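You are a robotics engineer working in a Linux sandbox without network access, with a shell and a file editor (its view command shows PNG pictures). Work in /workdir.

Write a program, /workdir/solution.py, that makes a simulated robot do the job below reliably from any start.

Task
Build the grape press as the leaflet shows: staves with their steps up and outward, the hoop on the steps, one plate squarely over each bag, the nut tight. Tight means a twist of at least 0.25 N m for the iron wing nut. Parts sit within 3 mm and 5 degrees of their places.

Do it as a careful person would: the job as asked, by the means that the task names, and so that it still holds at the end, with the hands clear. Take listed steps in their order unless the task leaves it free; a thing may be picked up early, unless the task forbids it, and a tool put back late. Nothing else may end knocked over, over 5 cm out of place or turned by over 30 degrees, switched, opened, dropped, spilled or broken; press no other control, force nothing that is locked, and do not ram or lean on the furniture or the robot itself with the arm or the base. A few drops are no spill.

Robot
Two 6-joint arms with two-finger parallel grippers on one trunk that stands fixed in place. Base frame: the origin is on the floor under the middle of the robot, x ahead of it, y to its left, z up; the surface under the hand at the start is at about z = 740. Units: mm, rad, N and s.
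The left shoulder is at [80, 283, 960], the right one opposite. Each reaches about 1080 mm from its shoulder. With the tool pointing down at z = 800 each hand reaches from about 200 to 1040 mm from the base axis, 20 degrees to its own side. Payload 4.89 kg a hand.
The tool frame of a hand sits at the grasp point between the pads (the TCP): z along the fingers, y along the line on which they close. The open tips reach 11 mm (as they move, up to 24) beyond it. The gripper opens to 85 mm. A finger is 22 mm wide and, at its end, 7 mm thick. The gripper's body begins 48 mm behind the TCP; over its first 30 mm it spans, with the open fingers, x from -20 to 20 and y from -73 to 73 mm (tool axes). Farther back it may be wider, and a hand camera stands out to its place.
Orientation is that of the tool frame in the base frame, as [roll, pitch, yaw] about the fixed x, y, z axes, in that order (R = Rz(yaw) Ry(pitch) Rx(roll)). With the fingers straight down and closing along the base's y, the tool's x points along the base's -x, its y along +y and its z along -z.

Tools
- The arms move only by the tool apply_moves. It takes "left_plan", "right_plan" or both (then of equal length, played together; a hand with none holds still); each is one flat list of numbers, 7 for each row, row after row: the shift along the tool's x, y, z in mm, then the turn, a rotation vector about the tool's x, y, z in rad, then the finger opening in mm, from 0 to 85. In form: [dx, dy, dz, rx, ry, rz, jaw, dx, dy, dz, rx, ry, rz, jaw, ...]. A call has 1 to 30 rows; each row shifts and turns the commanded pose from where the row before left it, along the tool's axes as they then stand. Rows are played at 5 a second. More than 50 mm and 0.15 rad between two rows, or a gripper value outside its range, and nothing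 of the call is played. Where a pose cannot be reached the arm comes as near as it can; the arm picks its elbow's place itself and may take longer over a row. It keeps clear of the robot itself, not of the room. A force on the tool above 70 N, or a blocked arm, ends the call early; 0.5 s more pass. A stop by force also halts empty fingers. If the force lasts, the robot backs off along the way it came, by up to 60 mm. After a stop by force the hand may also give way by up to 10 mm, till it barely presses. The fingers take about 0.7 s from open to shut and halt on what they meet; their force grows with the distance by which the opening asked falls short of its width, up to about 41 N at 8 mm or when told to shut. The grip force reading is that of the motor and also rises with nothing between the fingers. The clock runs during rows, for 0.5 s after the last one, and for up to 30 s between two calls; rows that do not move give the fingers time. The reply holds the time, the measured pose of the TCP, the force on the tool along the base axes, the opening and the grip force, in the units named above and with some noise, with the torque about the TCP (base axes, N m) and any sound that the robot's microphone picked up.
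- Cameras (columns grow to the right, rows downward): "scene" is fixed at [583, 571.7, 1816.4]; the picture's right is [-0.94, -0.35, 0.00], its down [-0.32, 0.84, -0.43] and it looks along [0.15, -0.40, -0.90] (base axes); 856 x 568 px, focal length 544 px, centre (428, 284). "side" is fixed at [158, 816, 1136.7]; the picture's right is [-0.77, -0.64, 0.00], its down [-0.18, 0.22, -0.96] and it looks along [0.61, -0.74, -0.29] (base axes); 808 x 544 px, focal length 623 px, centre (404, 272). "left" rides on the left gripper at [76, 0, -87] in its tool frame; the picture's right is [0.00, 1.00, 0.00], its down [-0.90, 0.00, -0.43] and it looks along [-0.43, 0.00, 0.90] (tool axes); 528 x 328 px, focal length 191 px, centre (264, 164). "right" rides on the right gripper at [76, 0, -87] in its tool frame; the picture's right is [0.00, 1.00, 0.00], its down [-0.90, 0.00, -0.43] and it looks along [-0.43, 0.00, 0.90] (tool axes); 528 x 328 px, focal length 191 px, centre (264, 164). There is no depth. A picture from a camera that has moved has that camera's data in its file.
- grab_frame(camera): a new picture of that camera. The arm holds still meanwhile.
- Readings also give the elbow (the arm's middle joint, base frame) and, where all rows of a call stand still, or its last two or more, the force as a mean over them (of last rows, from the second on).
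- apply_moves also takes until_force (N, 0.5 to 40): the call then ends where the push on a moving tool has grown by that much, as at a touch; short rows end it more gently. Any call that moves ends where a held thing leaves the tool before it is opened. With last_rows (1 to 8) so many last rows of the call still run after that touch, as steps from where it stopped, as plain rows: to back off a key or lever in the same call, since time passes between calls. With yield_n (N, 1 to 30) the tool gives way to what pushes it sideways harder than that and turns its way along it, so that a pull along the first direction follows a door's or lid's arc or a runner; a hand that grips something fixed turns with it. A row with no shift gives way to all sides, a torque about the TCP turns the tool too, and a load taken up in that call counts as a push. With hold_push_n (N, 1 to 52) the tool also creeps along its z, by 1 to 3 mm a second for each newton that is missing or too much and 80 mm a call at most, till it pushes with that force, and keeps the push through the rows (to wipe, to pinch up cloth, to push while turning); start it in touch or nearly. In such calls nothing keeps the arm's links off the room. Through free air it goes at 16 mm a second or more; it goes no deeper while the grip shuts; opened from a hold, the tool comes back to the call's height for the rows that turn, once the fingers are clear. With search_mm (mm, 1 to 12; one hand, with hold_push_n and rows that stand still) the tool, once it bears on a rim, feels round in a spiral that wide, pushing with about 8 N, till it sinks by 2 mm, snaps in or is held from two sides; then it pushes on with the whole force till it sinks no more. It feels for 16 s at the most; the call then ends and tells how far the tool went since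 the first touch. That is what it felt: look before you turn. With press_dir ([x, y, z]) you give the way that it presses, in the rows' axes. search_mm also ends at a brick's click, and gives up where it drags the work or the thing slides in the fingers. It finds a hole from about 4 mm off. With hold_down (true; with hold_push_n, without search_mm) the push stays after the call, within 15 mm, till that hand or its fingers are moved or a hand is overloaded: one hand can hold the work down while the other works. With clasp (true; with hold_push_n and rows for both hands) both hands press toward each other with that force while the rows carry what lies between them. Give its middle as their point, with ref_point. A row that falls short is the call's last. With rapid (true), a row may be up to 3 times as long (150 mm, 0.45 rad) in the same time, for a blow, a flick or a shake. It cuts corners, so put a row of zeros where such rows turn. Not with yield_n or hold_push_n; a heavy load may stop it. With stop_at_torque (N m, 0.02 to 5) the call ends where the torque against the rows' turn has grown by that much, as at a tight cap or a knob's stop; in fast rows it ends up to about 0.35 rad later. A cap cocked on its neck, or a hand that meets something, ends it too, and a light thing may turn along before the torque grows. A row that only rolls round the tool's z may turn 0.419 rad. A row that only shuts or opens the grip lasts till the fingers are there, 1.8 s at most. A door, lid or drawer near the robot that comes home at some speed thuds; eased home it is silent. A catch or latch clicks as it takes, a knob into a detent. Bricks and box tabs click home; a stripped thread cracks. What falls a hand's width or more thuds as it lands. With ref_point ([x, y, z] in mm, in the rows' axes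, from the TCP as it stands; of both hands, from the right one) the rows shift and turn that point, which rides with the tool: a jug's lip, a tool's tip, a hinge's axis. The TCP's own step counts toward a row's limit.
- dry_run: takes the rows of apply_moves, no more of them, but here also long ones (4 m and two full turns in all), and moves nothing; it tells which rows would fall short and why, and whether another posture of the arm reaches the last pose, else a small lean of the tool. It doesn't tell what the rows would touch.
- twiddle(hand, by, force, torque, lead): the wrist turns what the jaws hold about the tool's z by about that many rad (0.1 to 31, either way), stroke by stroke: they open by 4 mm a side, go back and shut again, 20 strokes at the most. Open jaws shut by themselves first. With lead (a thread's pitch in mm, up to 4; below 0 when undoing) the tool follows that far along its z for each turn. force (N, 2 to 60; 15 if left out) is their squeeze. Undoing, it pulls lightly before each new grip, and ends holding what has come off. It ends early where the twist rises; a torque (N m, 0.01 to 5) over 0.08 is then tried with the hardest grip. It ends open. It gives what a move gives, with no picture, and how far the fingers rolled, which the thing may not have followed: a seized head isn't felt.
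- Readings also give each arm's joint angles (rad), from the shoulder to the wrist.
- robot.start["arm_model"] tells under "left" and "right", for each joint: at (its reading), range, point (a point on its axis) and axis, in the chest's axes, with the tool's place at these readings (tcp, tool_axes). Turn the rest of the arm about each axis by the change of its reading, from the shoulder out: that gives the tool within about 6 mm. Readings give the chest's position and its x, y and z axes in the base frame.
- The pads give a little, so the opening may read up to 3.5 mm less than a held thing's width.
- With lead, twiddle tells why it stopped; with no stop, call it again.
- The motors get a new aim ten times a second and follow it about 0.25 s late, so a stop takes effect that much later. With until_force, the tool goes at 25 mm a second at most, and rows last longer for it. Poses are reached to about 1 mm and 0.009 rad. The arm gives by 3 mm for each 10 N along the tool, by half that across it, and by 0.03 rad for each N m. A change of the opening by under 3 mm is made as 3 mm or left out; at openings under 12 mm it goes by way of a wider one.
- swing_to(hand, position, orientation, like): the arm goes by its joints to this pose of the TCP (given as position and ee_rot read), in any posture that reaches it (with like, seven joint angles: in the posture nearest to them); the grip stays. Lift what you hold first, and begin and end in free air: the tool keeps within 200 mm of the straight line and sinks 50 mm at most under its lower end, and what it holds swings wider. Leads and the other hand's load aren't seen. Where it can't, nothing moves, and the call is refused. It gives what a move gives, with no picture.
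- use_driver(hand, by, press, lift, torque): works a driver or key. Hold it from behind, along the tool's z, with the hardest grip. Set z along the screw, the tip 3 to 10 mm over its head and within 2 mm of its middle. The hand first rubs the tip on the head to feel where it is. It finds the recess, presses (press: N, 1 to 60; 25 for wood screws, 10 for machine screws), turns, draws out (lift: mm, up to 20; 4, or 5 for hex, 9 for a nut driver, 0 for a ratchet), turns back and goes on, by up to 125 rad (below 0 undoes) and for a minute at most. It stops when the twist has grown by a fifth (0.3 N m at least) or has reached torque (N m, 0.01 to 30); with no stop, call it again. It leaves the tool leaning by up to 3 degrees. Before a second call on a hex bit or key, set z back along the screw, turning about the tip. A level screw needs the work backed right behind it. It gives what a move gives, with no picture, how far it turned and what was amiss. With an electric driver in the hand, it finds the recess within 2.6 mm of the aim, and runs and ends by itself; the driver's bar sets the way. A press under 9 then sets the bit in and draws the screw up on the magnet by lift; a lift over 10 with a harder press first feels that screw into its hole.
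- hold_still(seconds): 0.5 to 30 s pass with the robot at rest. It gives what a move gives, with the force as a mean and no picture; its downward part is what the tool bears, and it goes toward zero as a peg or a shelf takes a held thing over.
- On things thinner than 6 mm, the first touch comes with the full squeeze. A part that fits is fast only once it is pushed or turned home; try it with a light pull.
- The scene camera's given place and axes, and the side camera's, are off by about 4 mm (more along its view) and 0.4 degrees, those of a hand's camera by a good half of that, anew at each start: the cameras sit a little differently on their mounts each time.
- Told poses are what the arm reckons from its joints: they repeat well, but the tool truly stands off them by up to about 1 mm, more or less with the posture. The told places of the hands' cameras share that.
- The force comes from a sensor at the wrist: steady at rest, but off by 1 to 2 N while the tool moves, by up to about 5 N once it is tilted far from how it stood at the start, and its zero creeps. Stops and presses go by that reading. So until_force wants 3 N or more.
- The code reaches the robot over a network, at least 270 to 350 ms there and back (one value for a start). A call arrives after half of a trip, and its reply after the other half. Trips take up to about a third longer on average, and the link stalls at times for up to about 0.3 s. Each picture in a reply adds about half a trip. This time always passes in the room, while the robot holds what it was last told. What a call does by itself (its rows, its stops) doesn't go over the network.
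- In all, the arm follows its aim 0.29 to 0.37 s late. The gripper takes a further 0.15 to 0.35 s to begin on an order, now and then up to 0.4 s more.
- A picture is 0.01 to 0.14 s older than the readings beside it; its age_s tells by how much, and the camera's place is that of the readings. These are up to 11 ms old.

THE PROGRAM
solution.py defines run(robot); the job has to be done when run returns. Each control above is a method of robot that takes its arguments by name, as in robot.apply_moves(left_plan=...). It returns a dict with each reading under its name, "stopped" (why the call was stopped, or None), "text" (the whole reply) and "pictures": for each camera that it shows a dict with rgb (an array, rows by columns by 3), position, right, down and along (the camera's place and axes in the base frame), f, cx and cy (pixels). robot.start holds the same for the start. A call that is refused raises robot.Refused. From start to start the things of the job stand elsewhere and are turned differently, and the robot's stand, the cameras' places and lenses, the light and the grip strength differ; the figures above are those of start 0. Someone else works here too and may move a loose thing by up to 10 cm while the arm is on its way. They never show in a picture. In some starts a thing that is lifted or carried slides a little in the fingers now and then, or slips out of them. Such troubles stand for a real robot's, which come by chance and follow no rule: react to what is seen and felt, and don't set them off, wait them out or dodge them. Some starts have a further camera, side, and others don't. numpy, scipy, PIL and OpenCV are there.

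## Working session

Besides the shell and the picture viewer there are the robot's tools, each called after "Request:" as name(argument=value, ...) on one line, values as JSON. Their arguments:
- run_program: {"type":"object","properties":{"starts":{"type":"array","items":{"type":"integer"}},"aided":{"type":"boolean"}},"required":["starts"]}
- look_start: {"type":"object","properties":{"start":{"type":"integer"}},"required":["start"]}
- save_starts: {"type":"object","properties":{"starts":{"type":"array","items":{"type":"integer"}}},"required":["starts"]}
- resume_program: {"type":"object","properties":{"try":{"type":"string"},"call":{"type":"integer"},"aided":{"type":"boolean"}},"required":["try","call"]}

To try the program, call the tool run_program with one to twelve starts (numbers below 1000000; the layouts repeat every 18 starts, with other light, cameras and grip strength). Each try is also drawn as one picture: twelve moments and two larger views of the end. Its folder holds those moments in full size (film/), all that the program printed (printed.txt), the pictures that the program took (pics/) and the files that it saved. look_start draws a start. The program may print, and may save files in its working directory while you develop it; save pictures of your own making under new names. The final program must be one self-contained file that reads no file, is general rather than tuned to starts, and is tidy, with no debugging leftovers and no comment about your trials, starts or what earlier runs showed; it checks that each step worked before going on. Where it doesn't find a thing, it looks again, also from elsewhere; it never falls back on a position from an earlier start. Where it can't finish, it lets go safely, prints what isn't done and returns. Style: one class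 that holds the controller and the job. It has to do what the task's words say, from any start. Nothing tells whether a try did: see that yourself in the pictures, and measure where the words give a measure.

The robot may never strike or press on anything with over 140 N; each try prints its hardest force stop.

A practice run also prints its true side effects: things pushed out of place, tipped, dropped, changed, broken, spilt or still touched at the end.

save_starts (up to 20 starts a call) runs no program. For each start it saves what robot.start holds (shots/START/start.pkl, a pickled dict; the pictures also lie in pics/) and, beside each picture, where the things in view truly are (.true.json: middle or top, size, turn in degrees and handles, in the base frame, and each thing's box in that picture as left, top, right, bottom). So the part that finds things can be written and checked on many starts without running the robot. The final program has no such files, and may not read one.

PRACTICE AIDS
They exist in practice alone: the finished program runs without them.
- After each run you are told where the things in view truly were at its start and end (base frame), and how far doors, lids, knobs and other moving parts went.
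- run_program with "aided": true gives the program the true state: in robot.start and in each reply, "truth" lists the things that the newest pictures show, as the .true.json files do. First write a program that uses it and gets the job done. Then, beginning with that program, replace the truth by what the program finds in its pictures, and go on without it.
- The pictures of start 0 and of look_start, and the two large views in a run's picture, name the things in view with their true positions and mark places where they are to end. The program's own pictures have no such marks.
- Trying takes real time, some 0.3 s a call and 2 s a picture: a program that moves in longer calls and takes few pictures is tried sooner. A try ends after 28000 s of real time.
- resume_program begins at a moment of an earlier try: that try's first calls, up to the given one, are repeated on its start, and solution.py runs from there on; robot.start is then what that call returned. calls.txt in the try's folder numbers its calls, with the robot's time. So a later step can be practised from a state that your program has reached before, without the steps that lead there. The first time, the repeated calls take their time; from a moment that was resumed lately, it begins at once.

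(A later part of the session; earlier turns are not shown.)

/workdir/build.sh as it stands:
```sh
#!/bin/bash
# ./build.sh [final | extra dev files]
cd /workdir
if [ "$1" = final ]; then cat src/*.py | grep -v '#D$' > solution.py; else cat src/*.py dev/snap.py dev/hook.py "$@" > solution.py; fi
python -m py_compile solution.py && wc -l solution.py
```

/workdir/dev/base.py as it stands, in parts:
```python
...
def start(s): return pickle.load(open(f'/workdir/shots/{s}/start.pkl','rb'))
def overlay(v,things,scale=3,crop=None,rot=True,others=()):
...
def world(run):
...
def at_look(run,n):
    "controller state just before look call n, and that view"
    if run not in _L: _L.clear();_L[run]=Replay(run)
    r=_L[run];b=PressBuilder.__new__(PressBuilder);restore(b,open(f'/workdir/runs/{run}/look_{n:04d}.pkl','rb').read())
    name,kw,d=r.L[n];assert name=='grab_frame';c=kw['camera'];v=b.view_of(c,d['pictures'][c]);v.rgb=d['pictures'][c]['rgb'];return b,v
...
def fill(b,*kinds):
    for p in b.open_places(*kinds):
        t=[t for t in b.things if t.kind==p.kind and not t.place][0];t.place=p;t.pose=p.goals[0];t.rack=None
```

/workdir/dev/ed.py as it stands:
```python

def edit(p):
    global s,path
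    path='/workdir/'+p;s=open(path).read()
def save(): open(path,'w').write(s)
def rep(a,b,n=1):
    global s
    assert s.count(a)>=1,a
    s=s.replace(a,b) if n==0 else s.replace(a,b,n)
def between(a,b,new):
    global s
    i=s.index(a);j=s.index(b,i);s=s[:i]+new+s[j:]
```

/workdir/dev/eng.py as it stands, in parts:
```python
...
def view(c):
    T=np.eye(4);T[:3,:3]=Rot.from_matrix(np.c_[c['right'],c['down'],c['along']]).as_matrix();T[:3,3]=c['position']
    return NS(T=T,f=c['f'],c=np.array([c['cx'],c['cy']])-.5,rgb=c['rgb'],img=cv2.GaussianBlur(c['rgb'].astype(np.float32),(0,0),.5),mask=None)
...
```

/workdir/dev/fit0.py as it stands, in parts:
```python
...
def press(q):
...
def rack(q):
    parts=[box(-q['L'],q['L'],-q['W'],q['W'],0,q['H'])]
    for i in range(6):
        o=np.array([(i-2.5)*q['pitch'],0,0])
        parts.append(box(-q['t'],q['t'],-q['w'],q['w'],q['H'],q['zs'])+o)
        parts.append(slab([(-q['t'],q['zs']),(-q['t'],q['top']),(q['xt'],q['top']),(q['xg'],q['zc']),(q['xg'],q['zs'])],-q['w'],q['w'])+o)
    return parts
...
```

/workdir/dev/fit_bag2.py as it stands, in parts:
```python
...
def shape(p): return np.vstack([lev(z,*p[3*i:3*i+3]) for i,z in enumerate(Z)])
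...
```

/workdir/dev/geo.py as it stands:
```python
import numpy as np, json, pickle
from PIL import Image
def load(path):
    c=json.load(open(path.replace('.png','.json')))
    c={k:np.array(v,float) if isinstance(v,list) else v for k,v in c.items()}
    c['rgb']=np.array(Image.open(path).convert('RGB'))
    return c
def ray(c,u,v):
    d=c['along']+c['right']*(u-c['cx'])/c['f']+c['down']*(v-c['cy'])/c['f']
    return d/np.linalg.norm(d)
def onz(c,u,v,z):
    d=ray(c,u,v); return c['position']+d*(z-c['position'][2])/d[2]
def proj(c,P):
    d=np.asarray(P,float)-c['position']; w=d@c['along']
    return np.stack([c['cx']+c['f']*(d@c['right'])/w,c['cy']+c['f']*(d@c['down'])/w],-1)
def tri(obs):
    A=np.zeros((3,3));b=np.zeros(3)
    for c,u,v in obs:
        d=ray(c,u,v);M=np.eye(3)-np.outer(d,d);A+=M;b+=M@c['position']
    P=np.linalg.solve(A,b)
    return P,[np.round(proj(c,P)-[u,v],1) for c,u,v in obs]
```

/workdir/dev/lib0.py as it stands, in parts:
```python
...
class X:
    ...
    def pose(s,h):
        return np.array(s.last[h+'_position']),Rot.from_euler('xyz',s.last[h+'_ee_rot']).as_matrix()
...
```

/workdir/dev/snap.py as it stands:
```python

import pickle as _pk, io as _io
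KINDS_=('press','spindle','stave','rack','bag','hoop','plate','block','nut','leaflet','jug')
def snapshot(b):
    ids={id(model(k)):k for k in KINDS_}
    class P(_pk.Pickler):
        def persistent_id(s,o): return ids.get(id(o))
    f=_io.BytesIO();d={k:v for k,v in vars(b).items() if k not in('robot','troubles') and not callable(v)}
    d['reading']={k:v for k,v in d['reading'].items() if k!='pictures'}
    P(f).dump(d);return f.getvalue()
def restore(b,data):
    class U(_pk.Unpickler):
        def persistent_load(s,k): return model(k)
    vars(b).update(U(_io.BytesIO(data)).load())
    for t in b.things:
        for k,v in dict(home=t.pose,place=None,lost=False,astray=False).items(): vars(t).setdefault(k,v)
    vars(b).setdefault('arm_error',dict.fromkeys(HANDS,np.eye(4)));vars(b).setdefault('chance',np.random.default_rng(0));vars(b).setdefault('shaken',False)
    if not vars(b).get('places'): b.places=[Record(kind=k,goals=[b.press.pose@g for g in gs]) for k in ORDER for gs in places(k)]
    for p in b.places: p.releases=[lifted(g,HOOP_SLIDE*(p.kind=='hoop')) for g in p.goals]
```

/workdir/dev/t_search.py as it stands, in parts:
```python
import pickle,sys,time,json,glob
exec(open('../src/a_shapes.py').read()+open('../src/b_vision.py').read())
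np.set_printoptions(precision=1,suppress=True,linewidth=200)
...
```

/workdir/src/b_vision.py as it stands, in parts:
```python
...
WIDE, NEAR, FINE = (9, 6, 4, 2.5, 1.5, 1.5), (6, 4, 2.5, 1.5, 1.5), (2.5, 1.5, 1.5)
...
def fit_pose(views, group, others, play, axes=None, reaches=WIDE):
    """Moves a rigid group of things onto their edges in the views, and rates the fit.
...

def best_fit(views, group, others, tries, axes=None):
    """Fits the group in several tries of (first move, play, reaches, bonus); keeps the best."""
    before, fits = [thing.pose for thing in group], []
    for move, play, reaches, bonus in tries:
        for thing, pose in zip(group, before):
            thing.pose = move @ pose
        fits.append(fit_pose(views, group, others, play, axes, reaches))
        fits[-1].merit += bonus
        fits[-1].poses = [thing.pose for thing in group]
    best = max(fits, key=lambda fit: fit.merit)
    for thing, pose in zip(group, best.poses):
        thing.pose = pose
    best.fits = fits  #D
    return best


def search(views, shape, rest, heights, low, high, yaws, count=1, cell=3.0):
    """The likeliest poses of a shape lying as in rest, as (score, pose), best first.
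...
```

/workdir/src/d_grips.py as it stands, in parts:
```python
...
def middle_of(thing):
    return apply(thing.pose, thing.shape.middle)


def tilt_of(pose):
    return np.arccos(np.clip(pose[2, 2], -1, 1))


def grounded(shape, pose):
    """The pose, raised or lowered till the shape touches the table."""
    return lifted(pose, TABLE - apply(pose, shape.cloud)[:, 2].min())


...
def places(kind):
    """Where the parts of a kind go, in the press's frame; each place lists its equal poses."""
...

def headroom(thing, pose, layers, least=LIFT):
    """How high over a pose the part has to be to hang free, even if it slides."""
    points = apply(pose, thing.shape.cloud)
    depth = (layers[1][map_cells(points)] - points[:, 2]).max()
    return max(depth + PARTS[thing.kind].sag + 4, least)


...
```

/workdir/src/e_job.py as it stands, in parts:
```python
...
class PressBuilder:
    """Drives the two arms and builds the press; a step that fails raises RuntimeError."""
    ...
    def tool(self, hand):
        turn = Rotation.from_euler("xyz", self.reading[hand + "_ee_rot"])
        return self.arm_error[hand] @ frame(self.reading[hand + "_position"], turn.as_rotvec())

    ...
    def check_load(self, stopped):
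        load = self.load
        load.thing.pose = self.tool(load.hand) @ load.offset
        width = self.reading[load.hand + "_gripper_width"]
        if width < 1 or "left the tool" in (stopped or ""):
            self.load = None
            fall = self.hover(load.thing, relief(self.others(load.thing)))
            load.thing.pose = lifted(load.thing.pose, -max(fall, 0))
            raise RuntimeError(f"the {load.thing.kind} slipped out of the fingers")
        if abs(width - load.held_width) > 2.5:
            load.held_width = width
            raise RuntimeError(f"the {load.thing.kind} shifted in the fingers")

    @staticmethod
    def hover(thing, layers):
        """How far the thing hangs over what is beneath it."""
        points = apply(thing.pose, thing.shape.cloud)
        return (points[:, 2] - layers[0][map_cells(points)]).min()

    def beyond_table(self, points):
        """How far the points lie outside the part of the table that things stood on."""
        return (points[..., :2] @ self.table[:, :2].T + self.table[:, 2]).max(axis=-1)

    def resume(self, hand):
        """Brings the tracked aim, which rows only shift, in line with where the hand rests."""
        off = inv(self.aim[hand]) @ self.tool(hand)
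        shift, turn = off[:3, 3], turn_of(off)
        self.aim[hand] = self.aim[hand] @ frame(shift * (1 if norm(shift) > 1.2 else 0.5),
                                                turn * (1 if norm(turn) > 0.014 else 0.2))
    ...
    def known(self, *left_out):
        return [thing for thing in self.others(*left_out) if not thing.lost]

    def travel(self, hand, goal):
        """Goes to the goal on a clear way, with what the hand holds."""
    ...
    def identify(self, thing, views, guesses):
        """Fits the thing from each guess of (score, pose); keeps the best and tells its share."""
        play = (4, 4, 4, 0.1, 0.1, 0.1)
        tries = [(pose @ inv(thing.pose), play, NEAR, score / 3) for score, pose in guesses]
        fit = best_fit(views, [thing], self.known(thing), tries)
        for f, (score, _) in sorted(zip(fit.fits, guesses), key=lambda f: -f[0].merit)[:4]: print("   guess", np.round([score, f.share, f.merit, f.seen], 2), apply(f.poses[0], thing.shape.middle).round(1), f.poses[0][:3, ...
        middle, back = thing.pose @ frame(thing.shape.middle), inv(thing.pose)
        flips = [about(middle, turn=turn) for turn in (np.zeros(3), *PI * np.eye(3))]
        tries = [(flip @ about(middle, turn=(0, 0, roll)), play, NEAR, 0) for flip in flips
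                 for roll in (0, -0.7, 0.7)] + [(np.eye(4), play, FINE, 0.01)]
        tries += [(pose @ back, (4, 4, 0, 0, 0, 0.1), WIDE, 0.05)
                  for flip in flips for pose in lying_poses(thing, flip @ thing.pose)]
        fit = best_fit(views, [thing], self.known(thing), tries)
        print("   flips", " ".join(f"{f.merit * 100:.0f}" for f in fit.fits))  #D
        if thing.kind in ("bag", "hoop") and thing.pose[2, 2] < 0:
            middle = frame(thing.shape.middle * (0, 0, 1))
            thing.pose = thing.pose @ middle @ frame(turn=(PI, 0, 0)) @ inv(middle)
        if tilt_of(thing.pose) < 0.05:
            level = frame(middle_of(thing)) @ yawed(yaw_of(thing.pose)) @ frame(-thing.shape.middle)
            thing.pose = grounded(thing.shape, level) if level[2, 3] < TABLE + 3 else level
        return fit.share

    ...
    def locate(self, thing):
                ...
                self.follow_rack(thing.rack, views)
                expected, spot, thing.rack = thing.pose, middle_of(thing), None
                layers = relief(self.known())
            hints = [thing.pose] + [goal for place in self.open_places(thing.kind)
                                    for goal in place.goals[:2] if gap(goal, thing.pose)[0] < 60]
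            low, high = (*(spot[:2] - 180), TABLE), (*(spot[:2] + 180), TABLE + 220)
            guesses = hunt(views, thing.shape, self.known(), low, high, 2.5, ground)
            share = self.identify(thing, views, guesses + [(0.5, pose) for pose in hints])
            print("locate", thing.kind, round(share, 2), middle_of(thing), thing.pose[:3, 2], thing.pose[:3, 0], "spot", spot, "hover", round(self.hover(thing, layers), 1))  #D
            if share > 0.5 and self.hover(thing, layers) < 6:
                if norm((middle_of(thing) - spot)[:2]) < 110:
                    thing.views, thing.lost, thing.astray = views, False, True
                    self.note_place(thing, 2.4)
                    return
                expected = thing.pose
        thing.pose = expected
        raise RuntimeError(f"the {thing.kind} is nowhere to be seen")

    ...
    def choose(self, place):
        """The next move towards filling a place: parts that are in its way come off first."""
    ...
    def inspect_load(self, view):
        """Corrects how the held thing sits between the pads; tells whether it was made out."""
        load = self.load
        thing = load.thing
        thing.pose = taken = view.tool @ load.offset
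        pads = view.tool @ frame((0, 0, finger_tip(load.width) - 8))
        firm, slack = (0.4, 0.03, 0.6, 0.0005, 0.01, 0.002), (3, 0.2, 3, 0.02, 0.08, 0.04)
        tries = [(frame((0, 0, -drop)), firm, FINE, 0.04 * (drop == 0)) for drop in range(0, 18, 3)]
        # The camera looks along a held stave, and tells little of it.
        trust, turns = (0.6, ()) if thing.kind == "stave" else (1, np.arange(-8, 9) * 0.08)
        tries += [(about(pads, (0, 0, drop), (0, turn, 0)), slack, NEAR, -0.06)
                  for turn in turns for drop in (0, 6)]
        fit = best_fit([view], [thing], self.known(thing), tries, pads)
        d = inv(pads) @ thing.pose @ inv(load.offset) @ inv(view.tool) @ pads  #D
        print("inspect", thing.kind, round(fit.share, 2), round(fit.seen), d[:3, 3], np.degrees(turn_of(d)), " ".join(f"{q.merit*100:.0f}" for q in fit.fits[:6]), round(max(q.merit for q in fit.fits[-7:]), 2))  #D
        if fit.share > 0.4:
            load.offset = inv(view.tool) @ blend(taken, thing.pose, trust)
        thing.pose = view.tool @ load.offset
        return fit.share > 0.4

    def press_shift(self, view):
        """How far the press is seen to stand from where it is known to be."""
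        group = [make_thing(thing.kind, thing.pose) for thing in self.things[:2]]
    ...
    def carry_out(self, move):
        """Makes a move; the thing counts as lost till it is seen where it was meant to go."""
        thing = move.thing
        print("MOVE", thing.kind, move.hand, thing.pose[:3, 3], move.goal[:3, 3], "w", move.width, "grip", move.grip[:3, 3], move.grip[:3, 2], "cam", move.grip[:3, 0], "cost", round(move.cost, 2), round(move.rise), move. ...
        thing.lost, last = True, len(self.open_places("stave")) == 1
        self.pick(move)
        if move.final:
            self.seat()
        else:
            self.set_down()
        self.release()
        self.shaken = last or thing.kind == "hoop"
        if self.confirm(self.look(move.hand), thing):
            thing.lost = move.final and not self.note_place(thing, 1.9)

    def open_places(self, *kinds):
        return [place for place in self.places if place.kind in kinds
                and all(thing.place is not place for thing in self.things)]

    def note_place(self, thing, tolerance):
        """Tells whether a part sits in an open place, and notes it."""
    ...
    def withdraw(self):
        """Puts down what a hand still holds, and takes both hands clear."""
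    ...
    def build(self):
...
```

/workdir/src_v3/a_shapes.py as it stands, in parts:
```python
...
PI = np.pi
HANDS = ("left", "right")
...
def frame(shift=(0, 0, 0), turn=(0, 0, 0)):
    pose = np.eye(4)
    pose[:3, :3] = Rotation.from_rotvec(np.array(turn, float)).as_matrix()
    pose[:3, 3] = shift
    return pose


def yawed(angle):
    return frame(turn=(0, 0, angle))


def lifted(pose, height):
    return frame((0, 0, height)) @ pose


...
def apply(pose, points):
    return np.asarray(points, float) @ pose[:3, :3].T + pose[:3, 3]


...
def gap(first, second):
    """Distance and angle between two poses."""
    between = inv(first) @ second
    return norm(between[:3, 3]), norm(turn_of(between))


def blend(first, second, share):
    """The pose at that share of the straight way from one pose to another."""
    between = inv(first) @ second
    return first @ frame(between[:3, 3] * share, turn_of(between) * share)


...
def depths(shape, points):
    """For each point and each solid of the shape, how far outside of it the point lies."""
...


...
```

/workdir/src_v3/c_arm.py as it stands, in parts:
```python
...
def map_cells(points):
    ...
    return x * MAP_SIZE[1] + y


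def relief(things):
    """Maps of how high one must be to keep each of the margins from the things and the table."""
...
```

```bash
cd /workdir && python - <<'E'
exec(open('dev/ed.py').read())
edit('src/b_vision.py')
rep('''def best_fit(views, group, others, tries, axes=None):
    """Fits the group in several tries of (first move, play, reaches, bonus); keeps the best."""''',
'''def best_fit(views, group, others, tries, axes=None, doubt=lambda: 0):
    """Fits the group in several tries of (first move, play, reaches, bonus); keeps the best.

    doubt tells how much to take off the rating of the poses that a try comes to.
    """''')
rep("""        fits.append(fit_pose(views, group, others, play, axes, reaches))
        fits[-1].merit += bonus
        fits[-1].poses = [thing.pose for thing in group]
""","""        fit, penalty = fit_pose(views, group, others, play, axes, reaches), doubt()
        fits.append(Record(share=fit.share - penalty, merit=fit.merit + bonus - penalty,
                           seen=fit.seen,  #D
                           poses=[thing.pose for thing in group]))
""")
save()
edit('src/d_grips.py')
rep('''def headroom(thing''','''def hover(thing, layers):
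    """How far a thing hangs over what is beneath it."""
    points = apply(thing.pose, thing.shape.cloud)
    return (points[:, 2] - layers[0][map_cells(points)]).min()


def overlap(thing, others):
    """The share of a thing that lies within the others; a stave may stand in a rack."""
    points = apply(thing.pose, thing.shape.cloud[::7])
    return sum((depths(other.shape, apply(inv(other.pose), points)).min(axis=1) < -2).mean()
               for other in others if other.kind != "rack" or tilt_of(thing.pose) > 0.3)


def headroom(thing''')
save()
edit('src/e_job.py')
between("    @staticmethod\n    def hover","    def beyond_table","")
rep("self.hover(load.thing,","hover(load.thing,")
rep("""round(self.hover(thing, layers), 1))""","""round(hover(thing, layers), 1))""")
rep("""            if share > 0.5 and self.hover(thing, layers) < 6:""","""            if share > 0.5:""")
rep("""        play = (4, 4, 4, 0.1, 0.1, 0.1)
        tries = [(pose @ inv(thing.pose), play, NEAR, score / 3) for score, pose in guesses]
        fit = best_fit(views, [thing], self.known(thing), tries)
""","""        def doubt():
            return 0.3 * (hover(thing, layers) > 6) + 0.2 * (overlap(thing, others) > 0.03)

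        others, play = self.known(thing), (4, 4, 4, 0.1, 0.1, 0.1)
        layers = relief(others)
        tries = [(pose @ inv(thing.pose), play, NEAR, score / 3) for score, pose in guesses]
        fit = best_fit(views, [thing], others, tries, doubt=doubt)
""")
rep("""        fit = best_fit(views, [thing], self.known(thing), tries)
        print("   flips""","""        fit = best_fit(views, [thing], others, tries, doubt=doubt)
        print("   flips""")
save()
E
(timeout 570 python dev/t_loc.py 019_start15 022_start26:274 020_start17 > /tmp/a.txt 2>&1 & timeout 570 python dev/t_loc.py 019_start14:49,91,161,170 019_start12:186,227 022_start22 022_start24 020_start5 > /tmp/b.txt 2>&1; wait); cat /tmp/a.txt /tmp/b.txt | grep -v '^  ' | sed 's/\[[^]]*\] \[[^]]*\]  *\(-\?[0-9.]*\) tilt/ h\1 tilt/' | cut -c5-150 | awk '!s[$5 $7 $8]++' | head -60
```

```text
start15 40 old 0.84 bag 0.8 [562.69 353.9  765.  ]  h-0.8 tilt 0 | ([563.0, 353.0, 765.0], 0)  5s
start15 59 old 0.82 bag 0.8 [600.52 350.99 765.  ]  h-0.8 tilt 0 | ([601.0, 350.0, 765.0], 0)  5s
start15 97 old 0.87 bag 0.84 [ 595.49 -257.17  765.  ]  h-0.8 tilt 0 | ([595.0, -258.0, 765.0], 0)  5s
start15 140 old 0.95 stave 0.94 [791.08 -81.69 790.  ]  h-0.8 tilt 0 | ([790.0, -83.0, 790.0], 0)  7s
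start15 177 old 0.37 stave 0.36 [766.62 280.07 778.81]  h-77.6 tilt 0 | ([778.0, 259.0, 802.0], 37) LOST 6s
start15 204 old 0.87 stave 0.7 [778.13 259.89 801.37]  h-39.1 tilt 143 | ([778.0, 259.0, 802.0], 37)  5s
start15 370 old 0.81 stave 0.81 [621.14 -69.92 811.08]  h-1.7 tilt 0 | ([620.0, -71.0, 812.0], 0)  7s
start15 416 old 0.11 stave 0.38 [ 705.97 -108.14  781.89]  h3.6 tilt 0 | ([646.0, -4.0, 835.0], 0) LOST 6s
start15 443 old 0.39 stave 0.39 [754.18 240.39 769.  ]  h-84.8 tilt 85 | ([720.0, 124.0, 835.0], 0) LOST 7s
start26 274 old 0.68 stave 0.84 [598.26 196.03 769.  ]  h-0.8 tilt 90 | None  5s
start17 313 old 0.76 hoop 0.76 [699.28  45.99 871.34]  h-22.5 tilt 0 | None  22s
start17 331 old 0.81 stave 0.81 [641.11 109.06 839.02]  h-91.6 tilt 9 | None  10s
start17 340 old 0.83 stave 0.83 [720.83 128.72 838.2 ]  h-92.3 tilt 8 | None  8s
start17 349 old 0.89 stave 0.89 [757.9  108.23 838.55]  h-91.9 tilt 8 | None  5s
start17 358 old 0.83 stave 0.83 [721.01 129.43 837.97]  h-102.1 tilt 7 | None  5s
start17 391 old 0.9 stave 0.9 [753.58 103.61 834.43]  h-14.0 tilt 0 | None  5s
start17 401 old 0.78 stave 0.78 [679.85 123.77 834.5 ]  h-13.9 tilt 0 | None  5s
start17 411 old 0.86 stave 0.86 [719.92 123.34 834.3 ]  h-14.1 tilt 0 | None  4s
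start17 423 old 0.82 stave 0.82 [646.27 103.99 834.34]  h-14.1 tilt 0 | None  4s
start17 469 old 0.9 plate 0.9 [ 725.86 -260.38  758.75]  h-0.8 tilt 0 | None  4s
start17 530 old 0.92 block 0.91 [871.73 -78.07 753.  ]  h-0.8 tilt 180 | None  8s
start17 539 old 0.93 block 0.93 [871.79 -78.28 753.  ]  h-0.8 tilt 180 | None  10s
start17 548 old 0.91 block 0.91 [871.91 -78.33 753.  ]  h-0.8 tilt 180 | None  10s
start17 557 old 0.91 block 0.91 [871.96 -78.11 753.  ]  h-0.8 tilt 180 | None  8s
start17 566 old 0.9 block 0.9 [872.08 -78.1  753.  ]  h-0.8 tilt 180 | None  7s
start17 575 old 0.9 block 0.9 [871.82 -78.18 753.  ]  h-0.8 tilt 180 | None  8s
start17 584 old 0.91 block 0.91 [871.98 -78.26 753.  ]  h-0.8 tilt 180 | None  8s
start17 593 old 0.93 block 0.93 [871.92 -77.99 753.  ]  h-0.8 tilt 180 | None  9s
start17 602 old 0.91 block 0.91 [871.82 -78.07 753.  ]  h-0.8 tilt 180 | None  7s
start14 49 old 0.68 bag 0.69 [738.01 103.73 823.55]  h-100.9 tilt 43 | ([738.0, 104.0, 823.0], 43)  6s
start14 91 old 0.61 bag 0.62 [740.07  98.68 810.09]  h-0.7 tilt 0 | ([740.0, 99.0, 810.0], 0)  5s
start14 161 old 0.73 stave 0.73 [756.36  24.53 746.69]  h-66.0 tilt 87 | ([757.0, 25.0, 747.0], 90)  6s
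start14 170 old 0.62 stave 0.68 [755.18  23.07 745.48]  h-68.8 tilt 86 | ([757.0, 25.0, 747.0], 90)  7s
start12 186 old 0.95 stave 0.95 [ 821.2  -215.14  756.81]  h-2.3 tilt 112 | ([821.0, -215.0, 757.0], 112) LOST 6s
start12 227 old 0.73 stave 0.84 [860.92 -95.93 747.24]  h-0.7 tilt 90 | ([860.0, -95.0, 747.0], 90)  5s
start22 100 old 0.91 stave 0.91 [807.82 172.17 795.16]  h-17.6 tilt 0 | None  5s
start22 239 old 0.71 stave 0.71 [680.43  73.65 834.25]  h-14.1 tilt 0 | None  6s
start24 218 old 0.96 stave 0.96 [809.82 -31.7  790.  ]  h-0.8 tilt 0 | None  6s
start24 325 old 0.95 stave 0.95 [810.12 -32.08 790.  ]  h-0.8 tilt 0 | None  6s
start5 310 old 0.8 hoop 0.8 [650.07   2.22 871.85]  h-21.9 tilt 0 | None  22s
start5 395 old 0.93 block 0.93 [ 871.22 -104.11  753.  ]  h-0.8 tilt 0 | None  11s
start5 436 old 0.8 nut 0.8 [650.19  -0.1  925.18]  h-15.5 tilt 0 | None  7s
```

```bash
cd /workdir && python - <<'E'
exec(open('dev/ed.py').read())
edit('src/d_grips.py')
between('''    """The share of a thing that lies within''','def headroom','''    """Whether a thing reaches into one of the others; a rack's slots take a little of it."""
    points = apply(thing.pose, thing.shape.cloud[::7])
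    return any((depths(other.shape, apply(inv(other.pose), points)).min(axis=1) < -2).mean()
               > (0.2 if other.kind == "rack" else 0.03) for other in others)


''')
rep("def overlap(","def overlaps(")
save()
edit('src/e_job.py')
rep("0.2 * (overlap(thing, others) > 0.03)","0.2 * overlaps(thing, others)")
save()
E
grep '^inspect stave' runs/022_start24/printed.txt | cut -c14-100; for r in 21 22 23 25 26 27 28; do grep '^inspect stave' runs/022_start$r/printed.txt | awk '{printf "%s ", $3}'; echo; done
cat > dev/t6.py <<'E'
exec(open('/workdir/dev/base.py').read())
ims=[]
for n in (202,309):
    b,v=at_look('022_start24',n);t=b.load.thing;t.pose=v.tool@b.load.offset
    ims.append(cv2.resize(v.rgb[120:300,174:354],None,fx=3.6,fy=3.6,interpolation=cv2.INTER_CUBIC))
    ims.append(overlay(v,[t],3.6,(174,120,354,300),rot=False))
cv2.imwrite('pics/m.png',np.vstack([np.hstack(ims[:2]),np.hstack(ims[2:4])])[...,::-1])
E
python dev/t6.py
```

```text
 0.84 76 [ 0.04 -0.01  0.22] [ 0.   -0.01 -0.01] 88 79 77 66 63 60 0.88
 0.63 79 [-0.51 -0.07  8.91] [ 0.01 -0.9  -0.05] 51 49 56 59 47 50 0.59
 0.84 76 [-0.1   0.    0.05] [-0.    0.07  0.  ] 84 78 77 67 67 63 0.84
 0.67 79 [-0.11 -0.01  0.11] [ 0.01 -0.17 -0.04] 69 68 67 57 59 57 0.69
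 0.82 80 [ 0.01 -0.    3.12] [ 0.   -0.02 -0.02] 82 83 82 78 71 63 0.83
 0.77 78 [-0.25 -0.01  2.95] [ 0.01 -0.32 -0.05] 65 72 69 71 58 55 0.72
 0.76 78 [ 0.06 -0.01  0.15] [ 0.   -0.23 -0.02] 82 78 71 59 54 51 0.82
 0.36 55 [ 0.21 -0.01  0.2 ] [ 0.    0.1  -0.02] 43 36 27 24 24 22 0.43
 0.39 55 [ 0.21 -0.01  0.19] [ 0.    0.1  -0.03] 46 38 30 25 26 23 0.46
 0.84 78 [-0.05 -0.    0.22] [ 0.   -0.32 -0.01] 87 81 77 63 62 58 0.87
 0.77 76 [ 0.07 -0.    0.12] [-0.    0.12  0.  ] 81 76 71 63 55 52 0.81
 0.69 53 [-0.04  0.01  0.13] [-0.   -0.15  0.03] 74 70 62 58 56 56 0.74
 0.45 78 [-0.07 -0.01  2.89] [ 0.01 -0.34 -0.03] 48 48 39 37 33 33 0.48
 0.2 55 [ 0.21 -0.    0.25] [ 0.    0.08 -0.02] 22 22 16 14 16 13 0.22
 0.27 55 [ 0.23 -0.01  0.26] [ 0.    0.12 -0.02] 29 28 23 19 20 20 0.29
 0.71 58 [-0.08  0.    0.04] [-0.   -0.15  0.  ] 75 72 66 63 60 60 0.75
0.81 0.82 0.83 0.84 0.8 0.79 0.77 0.72 0.83 0.83 0.78 0.75 
0.84 0.84 0.83 0.83 0.41 0.79 0.76 0.57 0.7 0.46 0.6 0.65 
0.83 0.84 0.75 0.77 0.79 0.79 0.83 0.74 0.83 0.71 0.71 0.72 
0.83 0.8 0.81 0.84 0.77 0.78 0.68 0.71 0.74 0.7 0.83 0.74 
0.84 0.81 0.84 0.83 0.84 0.84 0.8 0.67 0.83 0.65 0.82 
0.83 0.82 0.82 0.72 0.8 0.66 0.75 0.72 0.75 0.63 0.76 0.66 
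0.83 0.79 0.84 0.83 0.84 0.8 0.8 0.74 0.77 0.73 0.69 0.68 
```

View /workdir/pics/m.png

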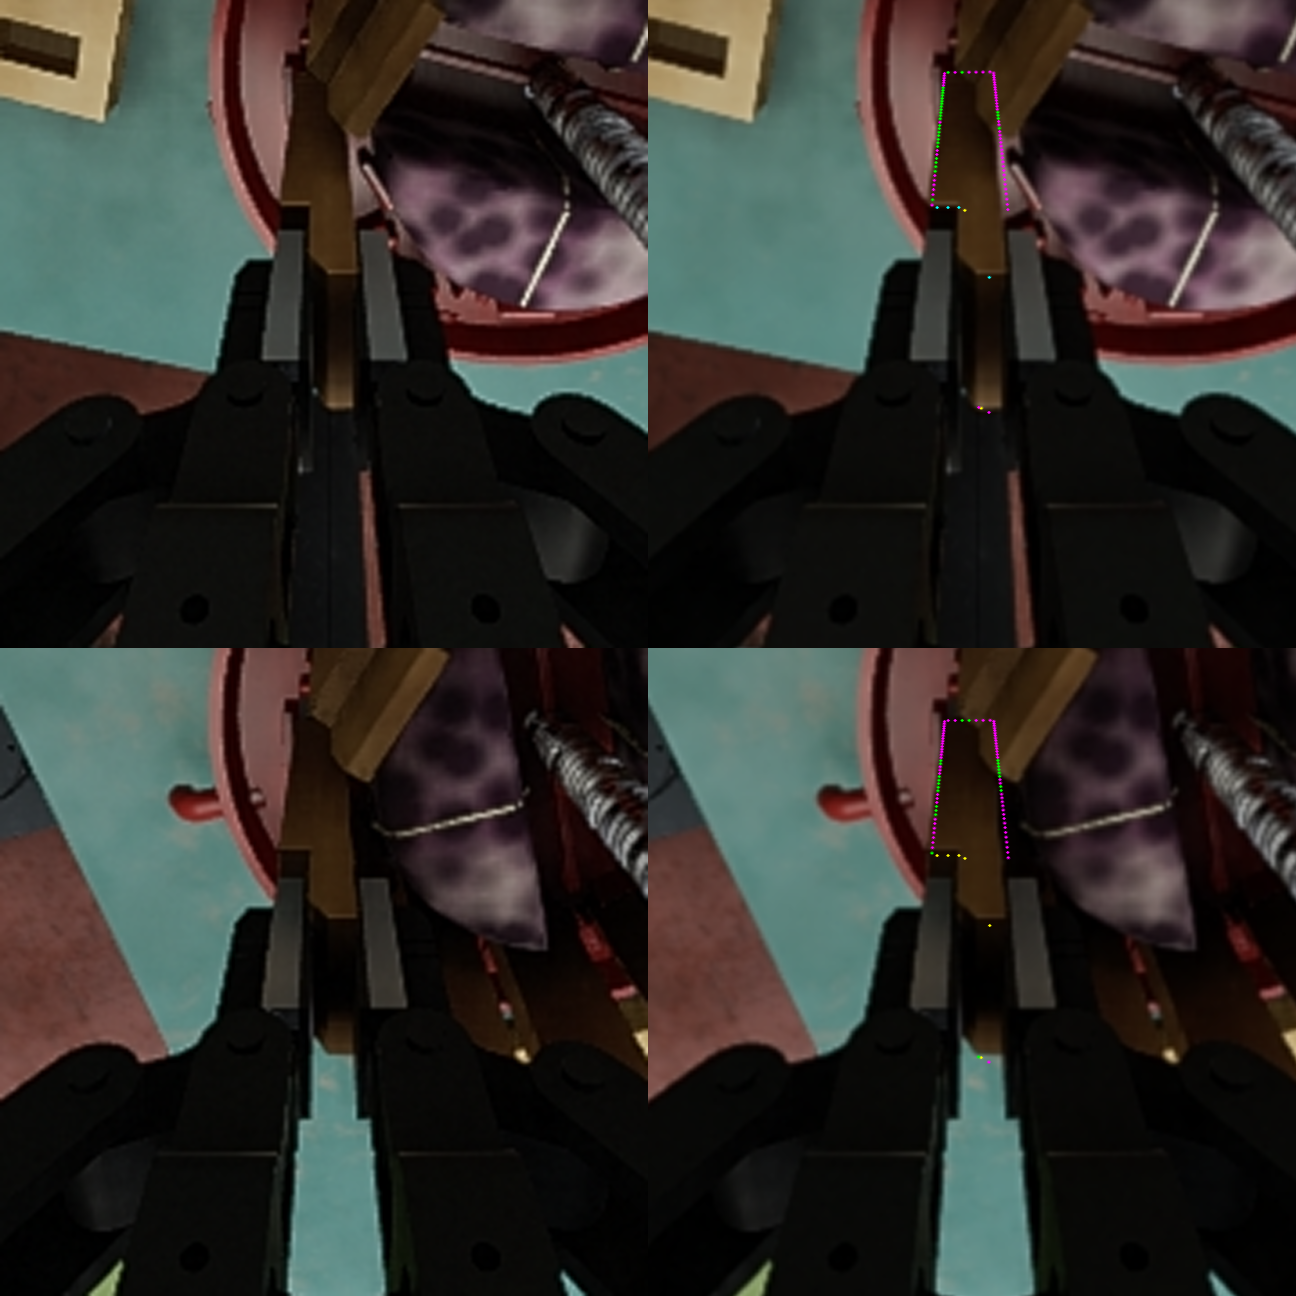

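```bash
cd /workdir && cat > dev/t7.py <<'E'
exec(open('/workdir/dev/base.py').read())
import re
for run in sys.argv[1:]:
    txt=open(f'runs/{run}/printed.txt').read().splitlines();ns=[];n=0
    for l in txt:
        if l[0]=='#': n=int(l[1:].split()[0])
        if l.startswith('inspect stave'): ns.append(n)
    out={h:[] for h in HANDS}
    for n in ns:
        try: b,v=at_look(run,n)
        except FileNotFoundError: continue
        t=b.load.thing;t.pose=v.tool@b.load.offset;p0=t.pose
        f=fit_pose([v],[t],b.known(t),(0.4,2,2,0.0005,0.01,0.002),v.tool,FINE)
        if f.share>0.55: out[v.camera].append((inv(v.tool)@t.pose)[1,3]-b.load.offset[1,3])
    print(run,*[f'{h} {np.median(o):.2f}±{np.std(o):.2f}' for h,o in out.items() if o],[l[11:].split('[')[0]+'['+l.split('[')[-1] for l in txt if l.startswith('calibrated')])
E
python dev/t7.py $(ls runs | grep '^02[02]')
```

```text
020_start1 left 0.36±0.13 right -0.45±0.36 ['left 0.82 [-1.46 -1.89  1.44]', 'right 0.77 [ 0.    3.05 -1.6 ]']
020_start17 left 0.21±0.11 right 0.19±0.12 ['left 0.78 [1.84 0.15 2.37]', 'right 0.83 [-0.03 -3.06  1.71]']
020_start5 left -0.01±0.34 right 0.37±0.17 ['left 0.82 [-0.43 -1.18  3.29]', 'right 0.85 [ 1.06 -3.92  1.58]']
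020_start6 left 0.21±0.12 right -0.13±0.13 ['left 0.76 [-1.18 -0.78  5.89]', 'right 0.76 [ 0.68 -2.8   0.87]']
022_start21 left -0.21±0.18 right -0.07±0.27 ['left 0.78 [-0.38 -1.72  3.13]', 'right 0.85 [2.59 0.34 2.98]']
022_start22 left -0.02±0.36 right 0.27±0.38 ['left 0.78 [ 1.62  0.26 -4.12]', 'right 0.78 [-3.08 -3.13 -0.37]']
022_start23 left -0.04±0.12 right -0.11±0.23 ['left 0.83 [-0.44  1.52 -1.16]', 'right 0.86 [-1.07  0.09  1.36]']
022_start24 left -0.84±0.10 right -0.03±0.19 ['left 0.75 [-2.25 -2.11  1.28]', 'right 0.79 [-1.7  -0.61  2.1 ]']
022_start25 left -0.30±0.26 right 0.17±0.09 ['left 0.83 [ 3.14 -0.3  -0.44]', 'right 0.86 [ 0.12 -1.51 -1.48]']
022_start26 left -0.25±0.33 right 0.13±0.20 ['left 0.78 [1.43 0.17 3.44]', 'right 0.85 [-0.86 -1.18 -3.12]']
022_start27 left -0.30±0.13 right 0.15±0.18 ['left 0.76 [-0.72 -1.38 -0.36]', 'right 0.73 [ 1.06 -0.53 -1.3 ]']
022_start28 left 0.08±0.14 right 0.11±0.13 ['left 0.77 [-0.42 -0.44 -0.9 ]', 'right 0.82 [2.78 0.36 3.79]']
```

```bash
cd /workdir && for r in 022_start24 022_start26 022_start27 022_start28 020_start6; do echo $r; awk '/^MOVE bag/{p=1} /^MOVE stave/{p=0} p' runs/$r/printed.txt | grep '^MOVE\|^inspect\|^seat\|^off\|^confirm\| n1 .* w 4' | sed 's/^MOVE bag \([a-z]*\).*grip/MOVE \1/; s/left_mean.*//; s/ n1 .* w / w /' | cut -c1-86 | awk '{printf "%s%s", (/^MOVE/?"\n":" | "), $0}' | tr -s ' ' | cut -c1-420; echo; done
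```

```text
022_start24

MOVE left [39.7 28.62 40.83] [-0. -0.59 -0.81] cam [-0. -0.81 0.59] cost 3.62 32 | confirm bag 0.74 0.74 98 [1.62 0.01] | #35 t96 l w 43.5 35.3 | inspect bag 0.67 71 [ 1.95 -0.1 0.74] [-0.39 -4.52 -0.15] 50 48 55 27 22 21 0.57 | inspect bag 0.64 71 [-0.03 -0. -0.1 ] [-0. 0.06 -0. ] 68 47 24 25 14 13 0.55 | #45 t116 l w 43.1 34.8 | seat height 3.12 end [-0.13 0.05 3.2 ] | confirm bag 0.67 0.67 103 [1.14 0.01] | off pl
MOVE right [ 39.7 -24.46 40.29] [-0. 0.21 -0.98] cam [-0. 0.98 0.21] cost 3.6 | confirm bag 0.76 0.76 93 [0.45 0.01] | #55 t140 r w 43.1 35.3 | inspect bag 0.62 68 [-0.08 0. -0.27] [ 0. -0.05 0.01] 66 63 41 30 37 28 0.54 | #63 t156 r w 43.1 35.1 | seat height 0.15 end [-0. 0.21 0.03] | confirm bag 0.8 0.8 94 [0.15 0.01] | off place bag [-0.34 -0.47 0. ] 0.4

022_start26

MOVE left [ 39.7 -28.73 41.09] [-0. 0.41 -0.91] cam [-0. 0.91 0.41] cost 4.11 | confirm bag 0.74 0.74 93 [0.92 0. ] | #35 t95 l w 43.1 39.5 | inspect bag 0.53 68 [-0.42 -0.01 0.09] [ 0. -0.15 -0.06] 57 40 24 29 29 17 0.55 | #42 t113 l w 42.3 35.8 | seat height 0.06 end [-0.2 -0.02 0.02] | confirm bag 0.78 0.78 93 [0.58 0.05] | off place bag [-0.38 1.81 0. ] 2.7
MOVE right [39.7 28.73 41.09] [-0. -0.41 -0.91] cam [-0. -0.91 0.41] cost 4.08 3 | confirm bag 0.68 0.68 93 [0.26 0. ] | #54 t143 r w 42.8 39.2 | inspect bag 0.73 68 [ 0.36 -0. 0.22] [ 0. 0.07 -0.02] 77 54 33 48 38 26 0.57 | #61 t158 r w 42.8 39.1 | seat height -0.46 end [ 0.1 -0.37 -0.38] | confirm bag 0.83 0.83 93 [0.31 0.01] | off place bag [-0.31 0.48 0. ] 0.4

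022_start27

MOVE right [ 39.7 -28.73 41.09] [-0. 0.41 -0.91] cam [-0. 0.91 0.41] cost 4.0 | confirm bag 0.74 0.74 93 [0.76 0. ] | #35 t96 r w 42.9 28.0 | inspect bag 0.64 68 [ 1.69 0.07 -3.27] [ 0.56 -3.82 0.03] 49 29 20 29 20 8 0.45 | inspect bag 0.59 68 [-0.02 0. -0.03] [0. 0.04 0.01] 63 50 19 30 19 10 0.44 | #44 t114 r w 42.9 27.5 | seat height 4.98 end [-0.3 0.26 5.2 ] | confirm bag 0.64 0.64 94 [2.4 0.02] | off place bag [2
MOVE left [ 39.7 -28.73 41.09] [-0. 0.41 -0.91] cam [-0. 0.91 0.41] cost 4.1 | confirm bag 0.79 0.79 93 [0.84 0. ] | #65 t165 l w 43.2 27.5 | inspect bag 0.69 68 [ 0.17 0. -0.16] [-0. 0.08 0.01] 73 51 27 42 29 25 0.52 | #72 t181 l w 43.2 27.4 | seat height 0.21 end [0.3 0.29 0.34] | confirm bag 0.81 0.81 93 [0.33 0. ] | off place bag [-0.29 -0.47 0. ] 0.1

022_start28

MOVE left [39.7 24.46 40.29] [-0. -0.21 -0.98] cam [-0. -0.98 0.21] cost 3.75 32 | confirm bag 0.69 0.69 94 [0.7 0. ] | #35 t95 l w 43.3 43.4 | inspect bag 0.66 70 [ 0.16 0.01 -0.04] [0. 0.32 0.07] 70 46 38 24 26 15 0.46 | #44 t117 l w 43.3 43.6 | seat height 0.06 end [0.4 0.37 0.07] | confirm bag 0.74 0.74 94 [0.74 0. ] | off place bag [0.43 0.52 0. ] 0.0
MOVE right [ 39.7 -24.46 40.29] [-0. 0.21 -0.98] cam [-0. 0.98 0.21] cost 3.7 | confirm bag 0.79 0.79 94 [0.17 0. ] | #54 t140 r w 43.3 43.5 | inspect bag 0.59 71 [ 0.12 -0. -0.2 ] [-0. 0.08 -0.03] 63 49 43 36 35 27 0.45 | #63 t162 r w 42.8 40.5 | seat height 1.21 end [ 0.86 -0.26 1.37] | confirm bag 0.8 0.8 94 [0.71 0.06] | off place bag [-0.46 -2.03 0. ] 3.3 | off place bag [-0.57 -1.51 -0.41] 3.4

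020_start6

MOVE left [39.7 24.46 40.29] [-0. -0.21 -0.98] cam [-0. -0.98 0.21] cost 3.58 32 | confirm bag 0.76 0.76 94 [1.28 0.01] | #35 t101 l w 43.2 20.4 | inspect bag 0.68 72 [ 0.38 0.01 -0.02] [0. 0.22 0.03] 72 43 25 20 20 14 0.51 | #42 t117 l w 43.2 21.1 | seat height -0.01 end [ 0.12 -0.17 -0.02] | confirm bag 0.77 0.77 94 [0.18 0.01] | off place bag [0.26 0.72 0. ] 0.6
MOVE right [ 39.7 -24.46 40.29] [-0. 0.21 -0.98] cam [-0. 0.98 0.21] cost 3.6 | confirm bag 0.75 0.75 94 [1.24 0.01] | #52 t142 r w 43.2 20.3 | inspect bag 0.72 70 [ 0.05 -0. 2.1 ] [-0.33 2.92 -0.02] 63 52 37 26 19 23 0.56 | #60 t159 r w 43.2 20.9 | seat height -1.59 end [ 0.01 -0.96 -1.21] | confirm bag 0.64 0.64 94 [1.81 0.02] | off place bag [-0.31 0.82 0. ] 1.1
```

```bash
cd /workdir && python - <<'E'
import glob,re,numpy as np,collections
D=collections.defaultdict(list)
for f in glob.glob('runs/02[0-2]*/printed.txt'):
    L=open(f).read().splitlines()
    for i,l in enumerate(L):
        if l.startswith('confirm') and L[i+1].startswith('off place'):
            c=[]
            for m in L[i+1:i+4]:
                if not m.startswith('off place'): break
                k=m.split()[2];v=np.array(re.search(r'\[(.*)\]',m).group(1).split(),float);c.append((float(m.split()[-1]),np.linalg.norm(v*(1,1,.6))))
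            D[k].append(min(c))
for k,v in D.items():
    v=np.array(v);print(k,len(v),'mm',np.sort(v[:,1])[-7:].round(1),'med',np.median(v[:,1]).round(1),'deg',np.sort(v[:,0])[-7:])
E
awk '/^#35 /{p=1} /^#45 /{p=0} p' runs/022_start26/printed.txt | grep '^#' | cut -c1-110; awk '/^#54 /{p=1} /^#65 /{p=0} p' runs/022_start28/printed.txt | grep '^#' | cut -c1-110
```

```text
bag 24 mm [0.9 0.9 1.4 1.7 1.8 2.1 2.5] med 0.6 deg [0.7 0.9 1.1 1.1 1.1 2.7 3.3]
stave 142 mm [1.2 1.2 1.2 1.2 1.3 1.4 1.6] med 0.5 deg [1.1 1.1 1.1 1.2 1.2 1.3 1.4]
hoop 12 mm [0.4 0.4 0.6 0.9 0.9 2.4 4.3] med 0.4 deg [0.2 0.2 0.2 0.3 0.3 0.4 0.5]
plate 20 mm [0.9 1.  1.1 1.2 1.5 1.5 1.7] med 0.7 deg [0.5 0.6 0.6 0.7 1.  1.4 1.5]
block 9 mm [0.5 0.5 0.6 0.7 0.8 0.9 0.9] med 0.6 deg [0. 0. 0. 0. 0. 0. 0.]
nut 8 mm [0.4 0.5 0.7 0.9 0.9 1.1 1.2] med 0.8 deg [0. 0. 0. 0. 0. 0. 0.]
#35 t95 l n1 [587.6 453.5 781.6] F [-0.1, -0.7, -0.1] w 43.1 39.5   left_mean force: [-0.26, -0.32, -0.05] | r
#36 t97 l n6 [587.2 454.3 813.1] F [-0.1, -0.4, -2.3] w 43.1 39.2   
#37 t100 l n5 [595.8 481.  877.1] F [-0.5, -0.6, -1.9] w 43.1 39.5   
#38 t107 l n30 [738.6 -28.  958.3] F [-0.3, 0.9, -1.6] w 42.3 35.8   
#39 t110 l n9 [738.5 -28.3 858.7] F [-0.4, 0.8, -1.5] w 42.3 35.5   
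#40 grab_frame left
#41 t112 l n2 [739.6 -27.3 856.8] F [-0.6, 0.6, -1.4] w 42.3 35.8   
#42 t113 l n1 [739.6 -27.3 856.8] F [-0.5, 0.3, -1.8] w 42.3 35.8   
#43 t116 l n4 [739.  -27.6 826.9] F [-0.7, 0.7, 1.6] w 42.3 36.0 {'until_force': 8} stopped in row 4 (left han
#44 t118 l n1 [739.  -27.5 826.9] F [-0.8, 0.4, -0.1] w 52.4 0.1   left_mean force: [-0.5, 0.41, 0.24] | right
#54 t140 r n1 [ 538.1 -259.   779.9] F [0.5, -0.2, 1.8] w 43.3 43.5   left_mean force: [-1.43, -0.51, 0.26] | 
#55 t142 r n6 [ 537.9 -258.9  811.2] F [0.5, 0.8, -0.5] w 43.3 43.2   
#56 t146 r n7 [ 537.8 -259.4  911.7] F [0.6, 0.2, -0.5] w 43.3 43.2   
#57 t153 r n30 [593.2  -2.3 952.6] F [0.7, 0.1, -1.9] w 42.8 40.9   
#58 t155 r n6 [581.3  47.5 956.7] F [0.6, 0.7, -1.9] w 42.8 41.1   
#59 t157 r n7 [579.7 106.  871.7] F [1.0, 0.4, -1.6] w 42.8 40.5   
#60 t159 r n5 [611.1  74.2 857.5] F [0.6, 1.1, -2.0] w 42.8 41.2   
#61 grab_frame right
#62 t161 r n2 [611.7  74.3 854.4] F [0.7, 0.2, -1.9] w 42.8 41.3   
#63 t162 r n1 [610.4  73.7 854.8] F [0.8, 0.5, -2.2] w 42.8 40.5   
#64 t165 r n4 [609.6  74.4 825.9] F [0.4, 0.1, -1.1] w 42.8 41.4 {'until_force': 8} stopped in row 3 (right ha
```

```bash
cd /workdir && python - <<'E'
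exec(open('dev/ed.py').read())
edit('src/e_job.py')
rep("self.note_place(thing, 2.4)","self.note_place(thing, 2.2)")
rep("self.note_place(thing, 1.9)","self.note_place(thing, 1.8)")
rep("firm, slack = (0.4, 0.03, 0.6, 0.0005, 0.01, 0.002), (3, 0.2, 3, 0.02, 0.08, 0.04)","firm, slack = (0.4, 0.4, 0.6, 0.0005, 0.01, 0.002), (3, 0.4, 3, 0.02, 0.08, 0.04)")
rep("""        if fit.share > 0.4:
            load.offset = inv(view.tool) @ blend(taken, thing.pose, trust)
        thing.pose = view.tool @ load.offset
        return fit.share > 0.4
""","""        if fit.share > 0.4:
            seen = inv(pads) @ blend(taken, thing.pose, trust) @ inv(taken) @ pads
            seen[1, 3] = 0
            load.offset = inv(view.tool) @ pads @ seen @ inv(pads) @ taken
        thing.pose = view.tool @ load.offset
        return fit.share > 0.4 * trust ** 2
""")
save()
E
cat > dev/t_lie.py <<'E'
exec(open('/workdir/dev/base.py').read())
import io,contextlib
def cases(run,count,seed=0):
    rng=np.random.default_rng(seed)
    for i in range(count):
        b=world(run);fill(b,'bag')
        k=rng.integers(12)
        for p in b.open_places('stave')[:k]:
            t=min([t for t in b.things if t.kind=='stave' and not t.place],key=lambda t:gap(t.pose,p.goals[0])[0]);t.place=p;t.pose=p.goals[0];t.rack=None
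        p=b.open_places('stave')[0];t=min([t for t in b.things if t.kind=='stave' and not t.place],key=lambda t:gap(t.pose,p.goals[0])[0])
        t.rack=None;t.astray=True;c=middle_of(t)
        while True:
            R=yawed(rng.uniform(0,2*PI))@frame(turn=(0,PI/2*rng.choice([-1,1]),0))
            t.pose=grounded(t.shape,frame(c+(*rng.normal(size=2)*60,0))@R@frame(-t.shape.middle))
            pts=apply(t.pose,t.shape.cloud[::5])
            if b.beyond_table(pts).max()<40 and all(depths(o.shape,apply(inv(o.pose),pts)).min()>0 for o in b.others(t)): break
        yield b,t,p,k
if __name__=='__main__':
  for run in sys.argv[2:]:
    out=[]
    for b,t,p,k in cases(run,int(sys.argv[1])):
        r=norm((apply(t.pose,t.shape.cloud)-b.press.pose[:3,3])[:,:2],axis=1)
        try: m=b.choose(p);out.append('ok' if m.thing is t else 'other')
        except RuntimeError: out.append(f'X({r.min():.0f}-{r.max():.0f},k{k})')
    print(run,*out)
E
(python dev/t_lie.py 14 007_start0 008_start1 008_start5 008_start6 > /tmp/a.txt 2>&1 & python dev/t_lie.py 14 008_start9 008_start11 008_start13 008_start16 > /tmp/b.txt 2>&1; wait); cat /tmp/a.txt /tmp/b.txt
```

```text
007_start0 ok X(127-167,k10) ok ok ok ok ok X(30-131,k4) ok ok ok X(64-120,k5) ok ok
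008_start1 ok ok X(26-128,k0) ok ok X(85-125,k5) ok ok ok X(60-146,k11) X(71-129,k9) X(37-141,k9) X(33-131,k5) ok
008_start5 ok ok ok X(16-88,k8) ok X(57-154,k9) ok ok ok ok ok ok X(59-125,k6) ok
008_start6 ok ok ok ok ok ok ok ok X(89-187,k9) X(39-130,k5) ok ok X(90-150,k0) ok
008_start9 ok ok ok ok ok ok ok ok ok ok X(34-99,k2) X(271-305,k9) ok X(62-106,k0)
008_start11 ok ok ok X(63-127,k8) ok X(61-145,k9) ok ok ok X(11-86,k7) ok X(42-117,k5) X(30-133,k10) ok
008_start13 ok ok X(36-137,k0) ok ok X(64-106,k5) ok ok ok ok ok ok ok ok
008_start16 ok ok ok X(34-86,k8) ok ok X(3-97,k0) ok ok ok ok ok X(71-142,k11) X(47-151,k0)
```

```bash
cd /workdir && cat > dev/x_drop.py <<'E'

# ---- injected slips early in the carry; what can't be recovered is skipped
def dev_run(robot):
    b=PressBuilder(robot);rng=np.random.default_rng(int(abs(robot.start['left_position'][0])*10+_time.time())%100000)
    play,seat,choose,locate=b.play,b.seat,b.choose,b.locate
    def my_seat():
        t=b.load.thing;h=b.load.hand
        if rng.random()<DROP[t.kind] and getattr(t,'drops',0)<1:
            rows=[];b.play=lambda h,p,**o:rows.extend(p);aim=dict(b.aim);res=b.resume;b.resume=lambda h:None
            try: b.travel(h,lifted(b.load.goal,b.load.rise)@inv(b.load.offset))
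            finally: b.play=play;b.resume=res;b.aim=aim
            k=max(1,int(len(rows)*rng.uniform(0.1,1.0)**1.5));t.drops=1
            play(h,rows[:k-1]);load,b.load=b.load,None;b.jaw[h]=min(load.width+8,85);play(h,rows[k-1:k]*1);b.jaw[h]=0;play(h,[b.aim[h]])
            t.pose=b.tool(h)@load.offset;b.load=load
            print('The dev drop',t.kind,f'{k}/{len(rows)} at',(middle_of(t)-b.press.pose[:3,3]).round())
            b.check_load('left the tool')
        return seat()
    def skip(t,why):
        print('The dev skip',t.kind,why,(middle_of(t)-b.press.pose[:3,3]).round(),t.pose[:3,2])
        if t.kind in('hoop','bag','stave'): b.places.remove(b.open_places(t.kind)[0]);t.kind='jug';t.lost=False
        else: raise KeyError('dev end')
    def my_choose(place):
        try: return choose(place)
        except RuntimeError as e:
            t=[t for t in b.things if t.lost][0];t.nogrip=getattr(t,'nogrip',0)+1
            if t.nogrip>1: skip(t,'no grip')
            raise
    def my_locate(t):
        try: return locate(t)
        except RuntimeError as e:
            if 'nowhere' in str(e): skip(t,'unseen');t.pose=lifted(t.pose,-500)
            raise
    b.seat,b.choose,b.locate=my_seat,my_choose,my_locate
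    b.tighten=lambda nut:None
    try: b.build()
    except KeyError: b.withdraw()
DROP=dict(bag=0.3,stave=0.65,hoop=0.8,plate=0.7,block=0.7,nut=0.8)
E
./build.sh dev/x_drop.py
```

```text
1868 solution.py
```

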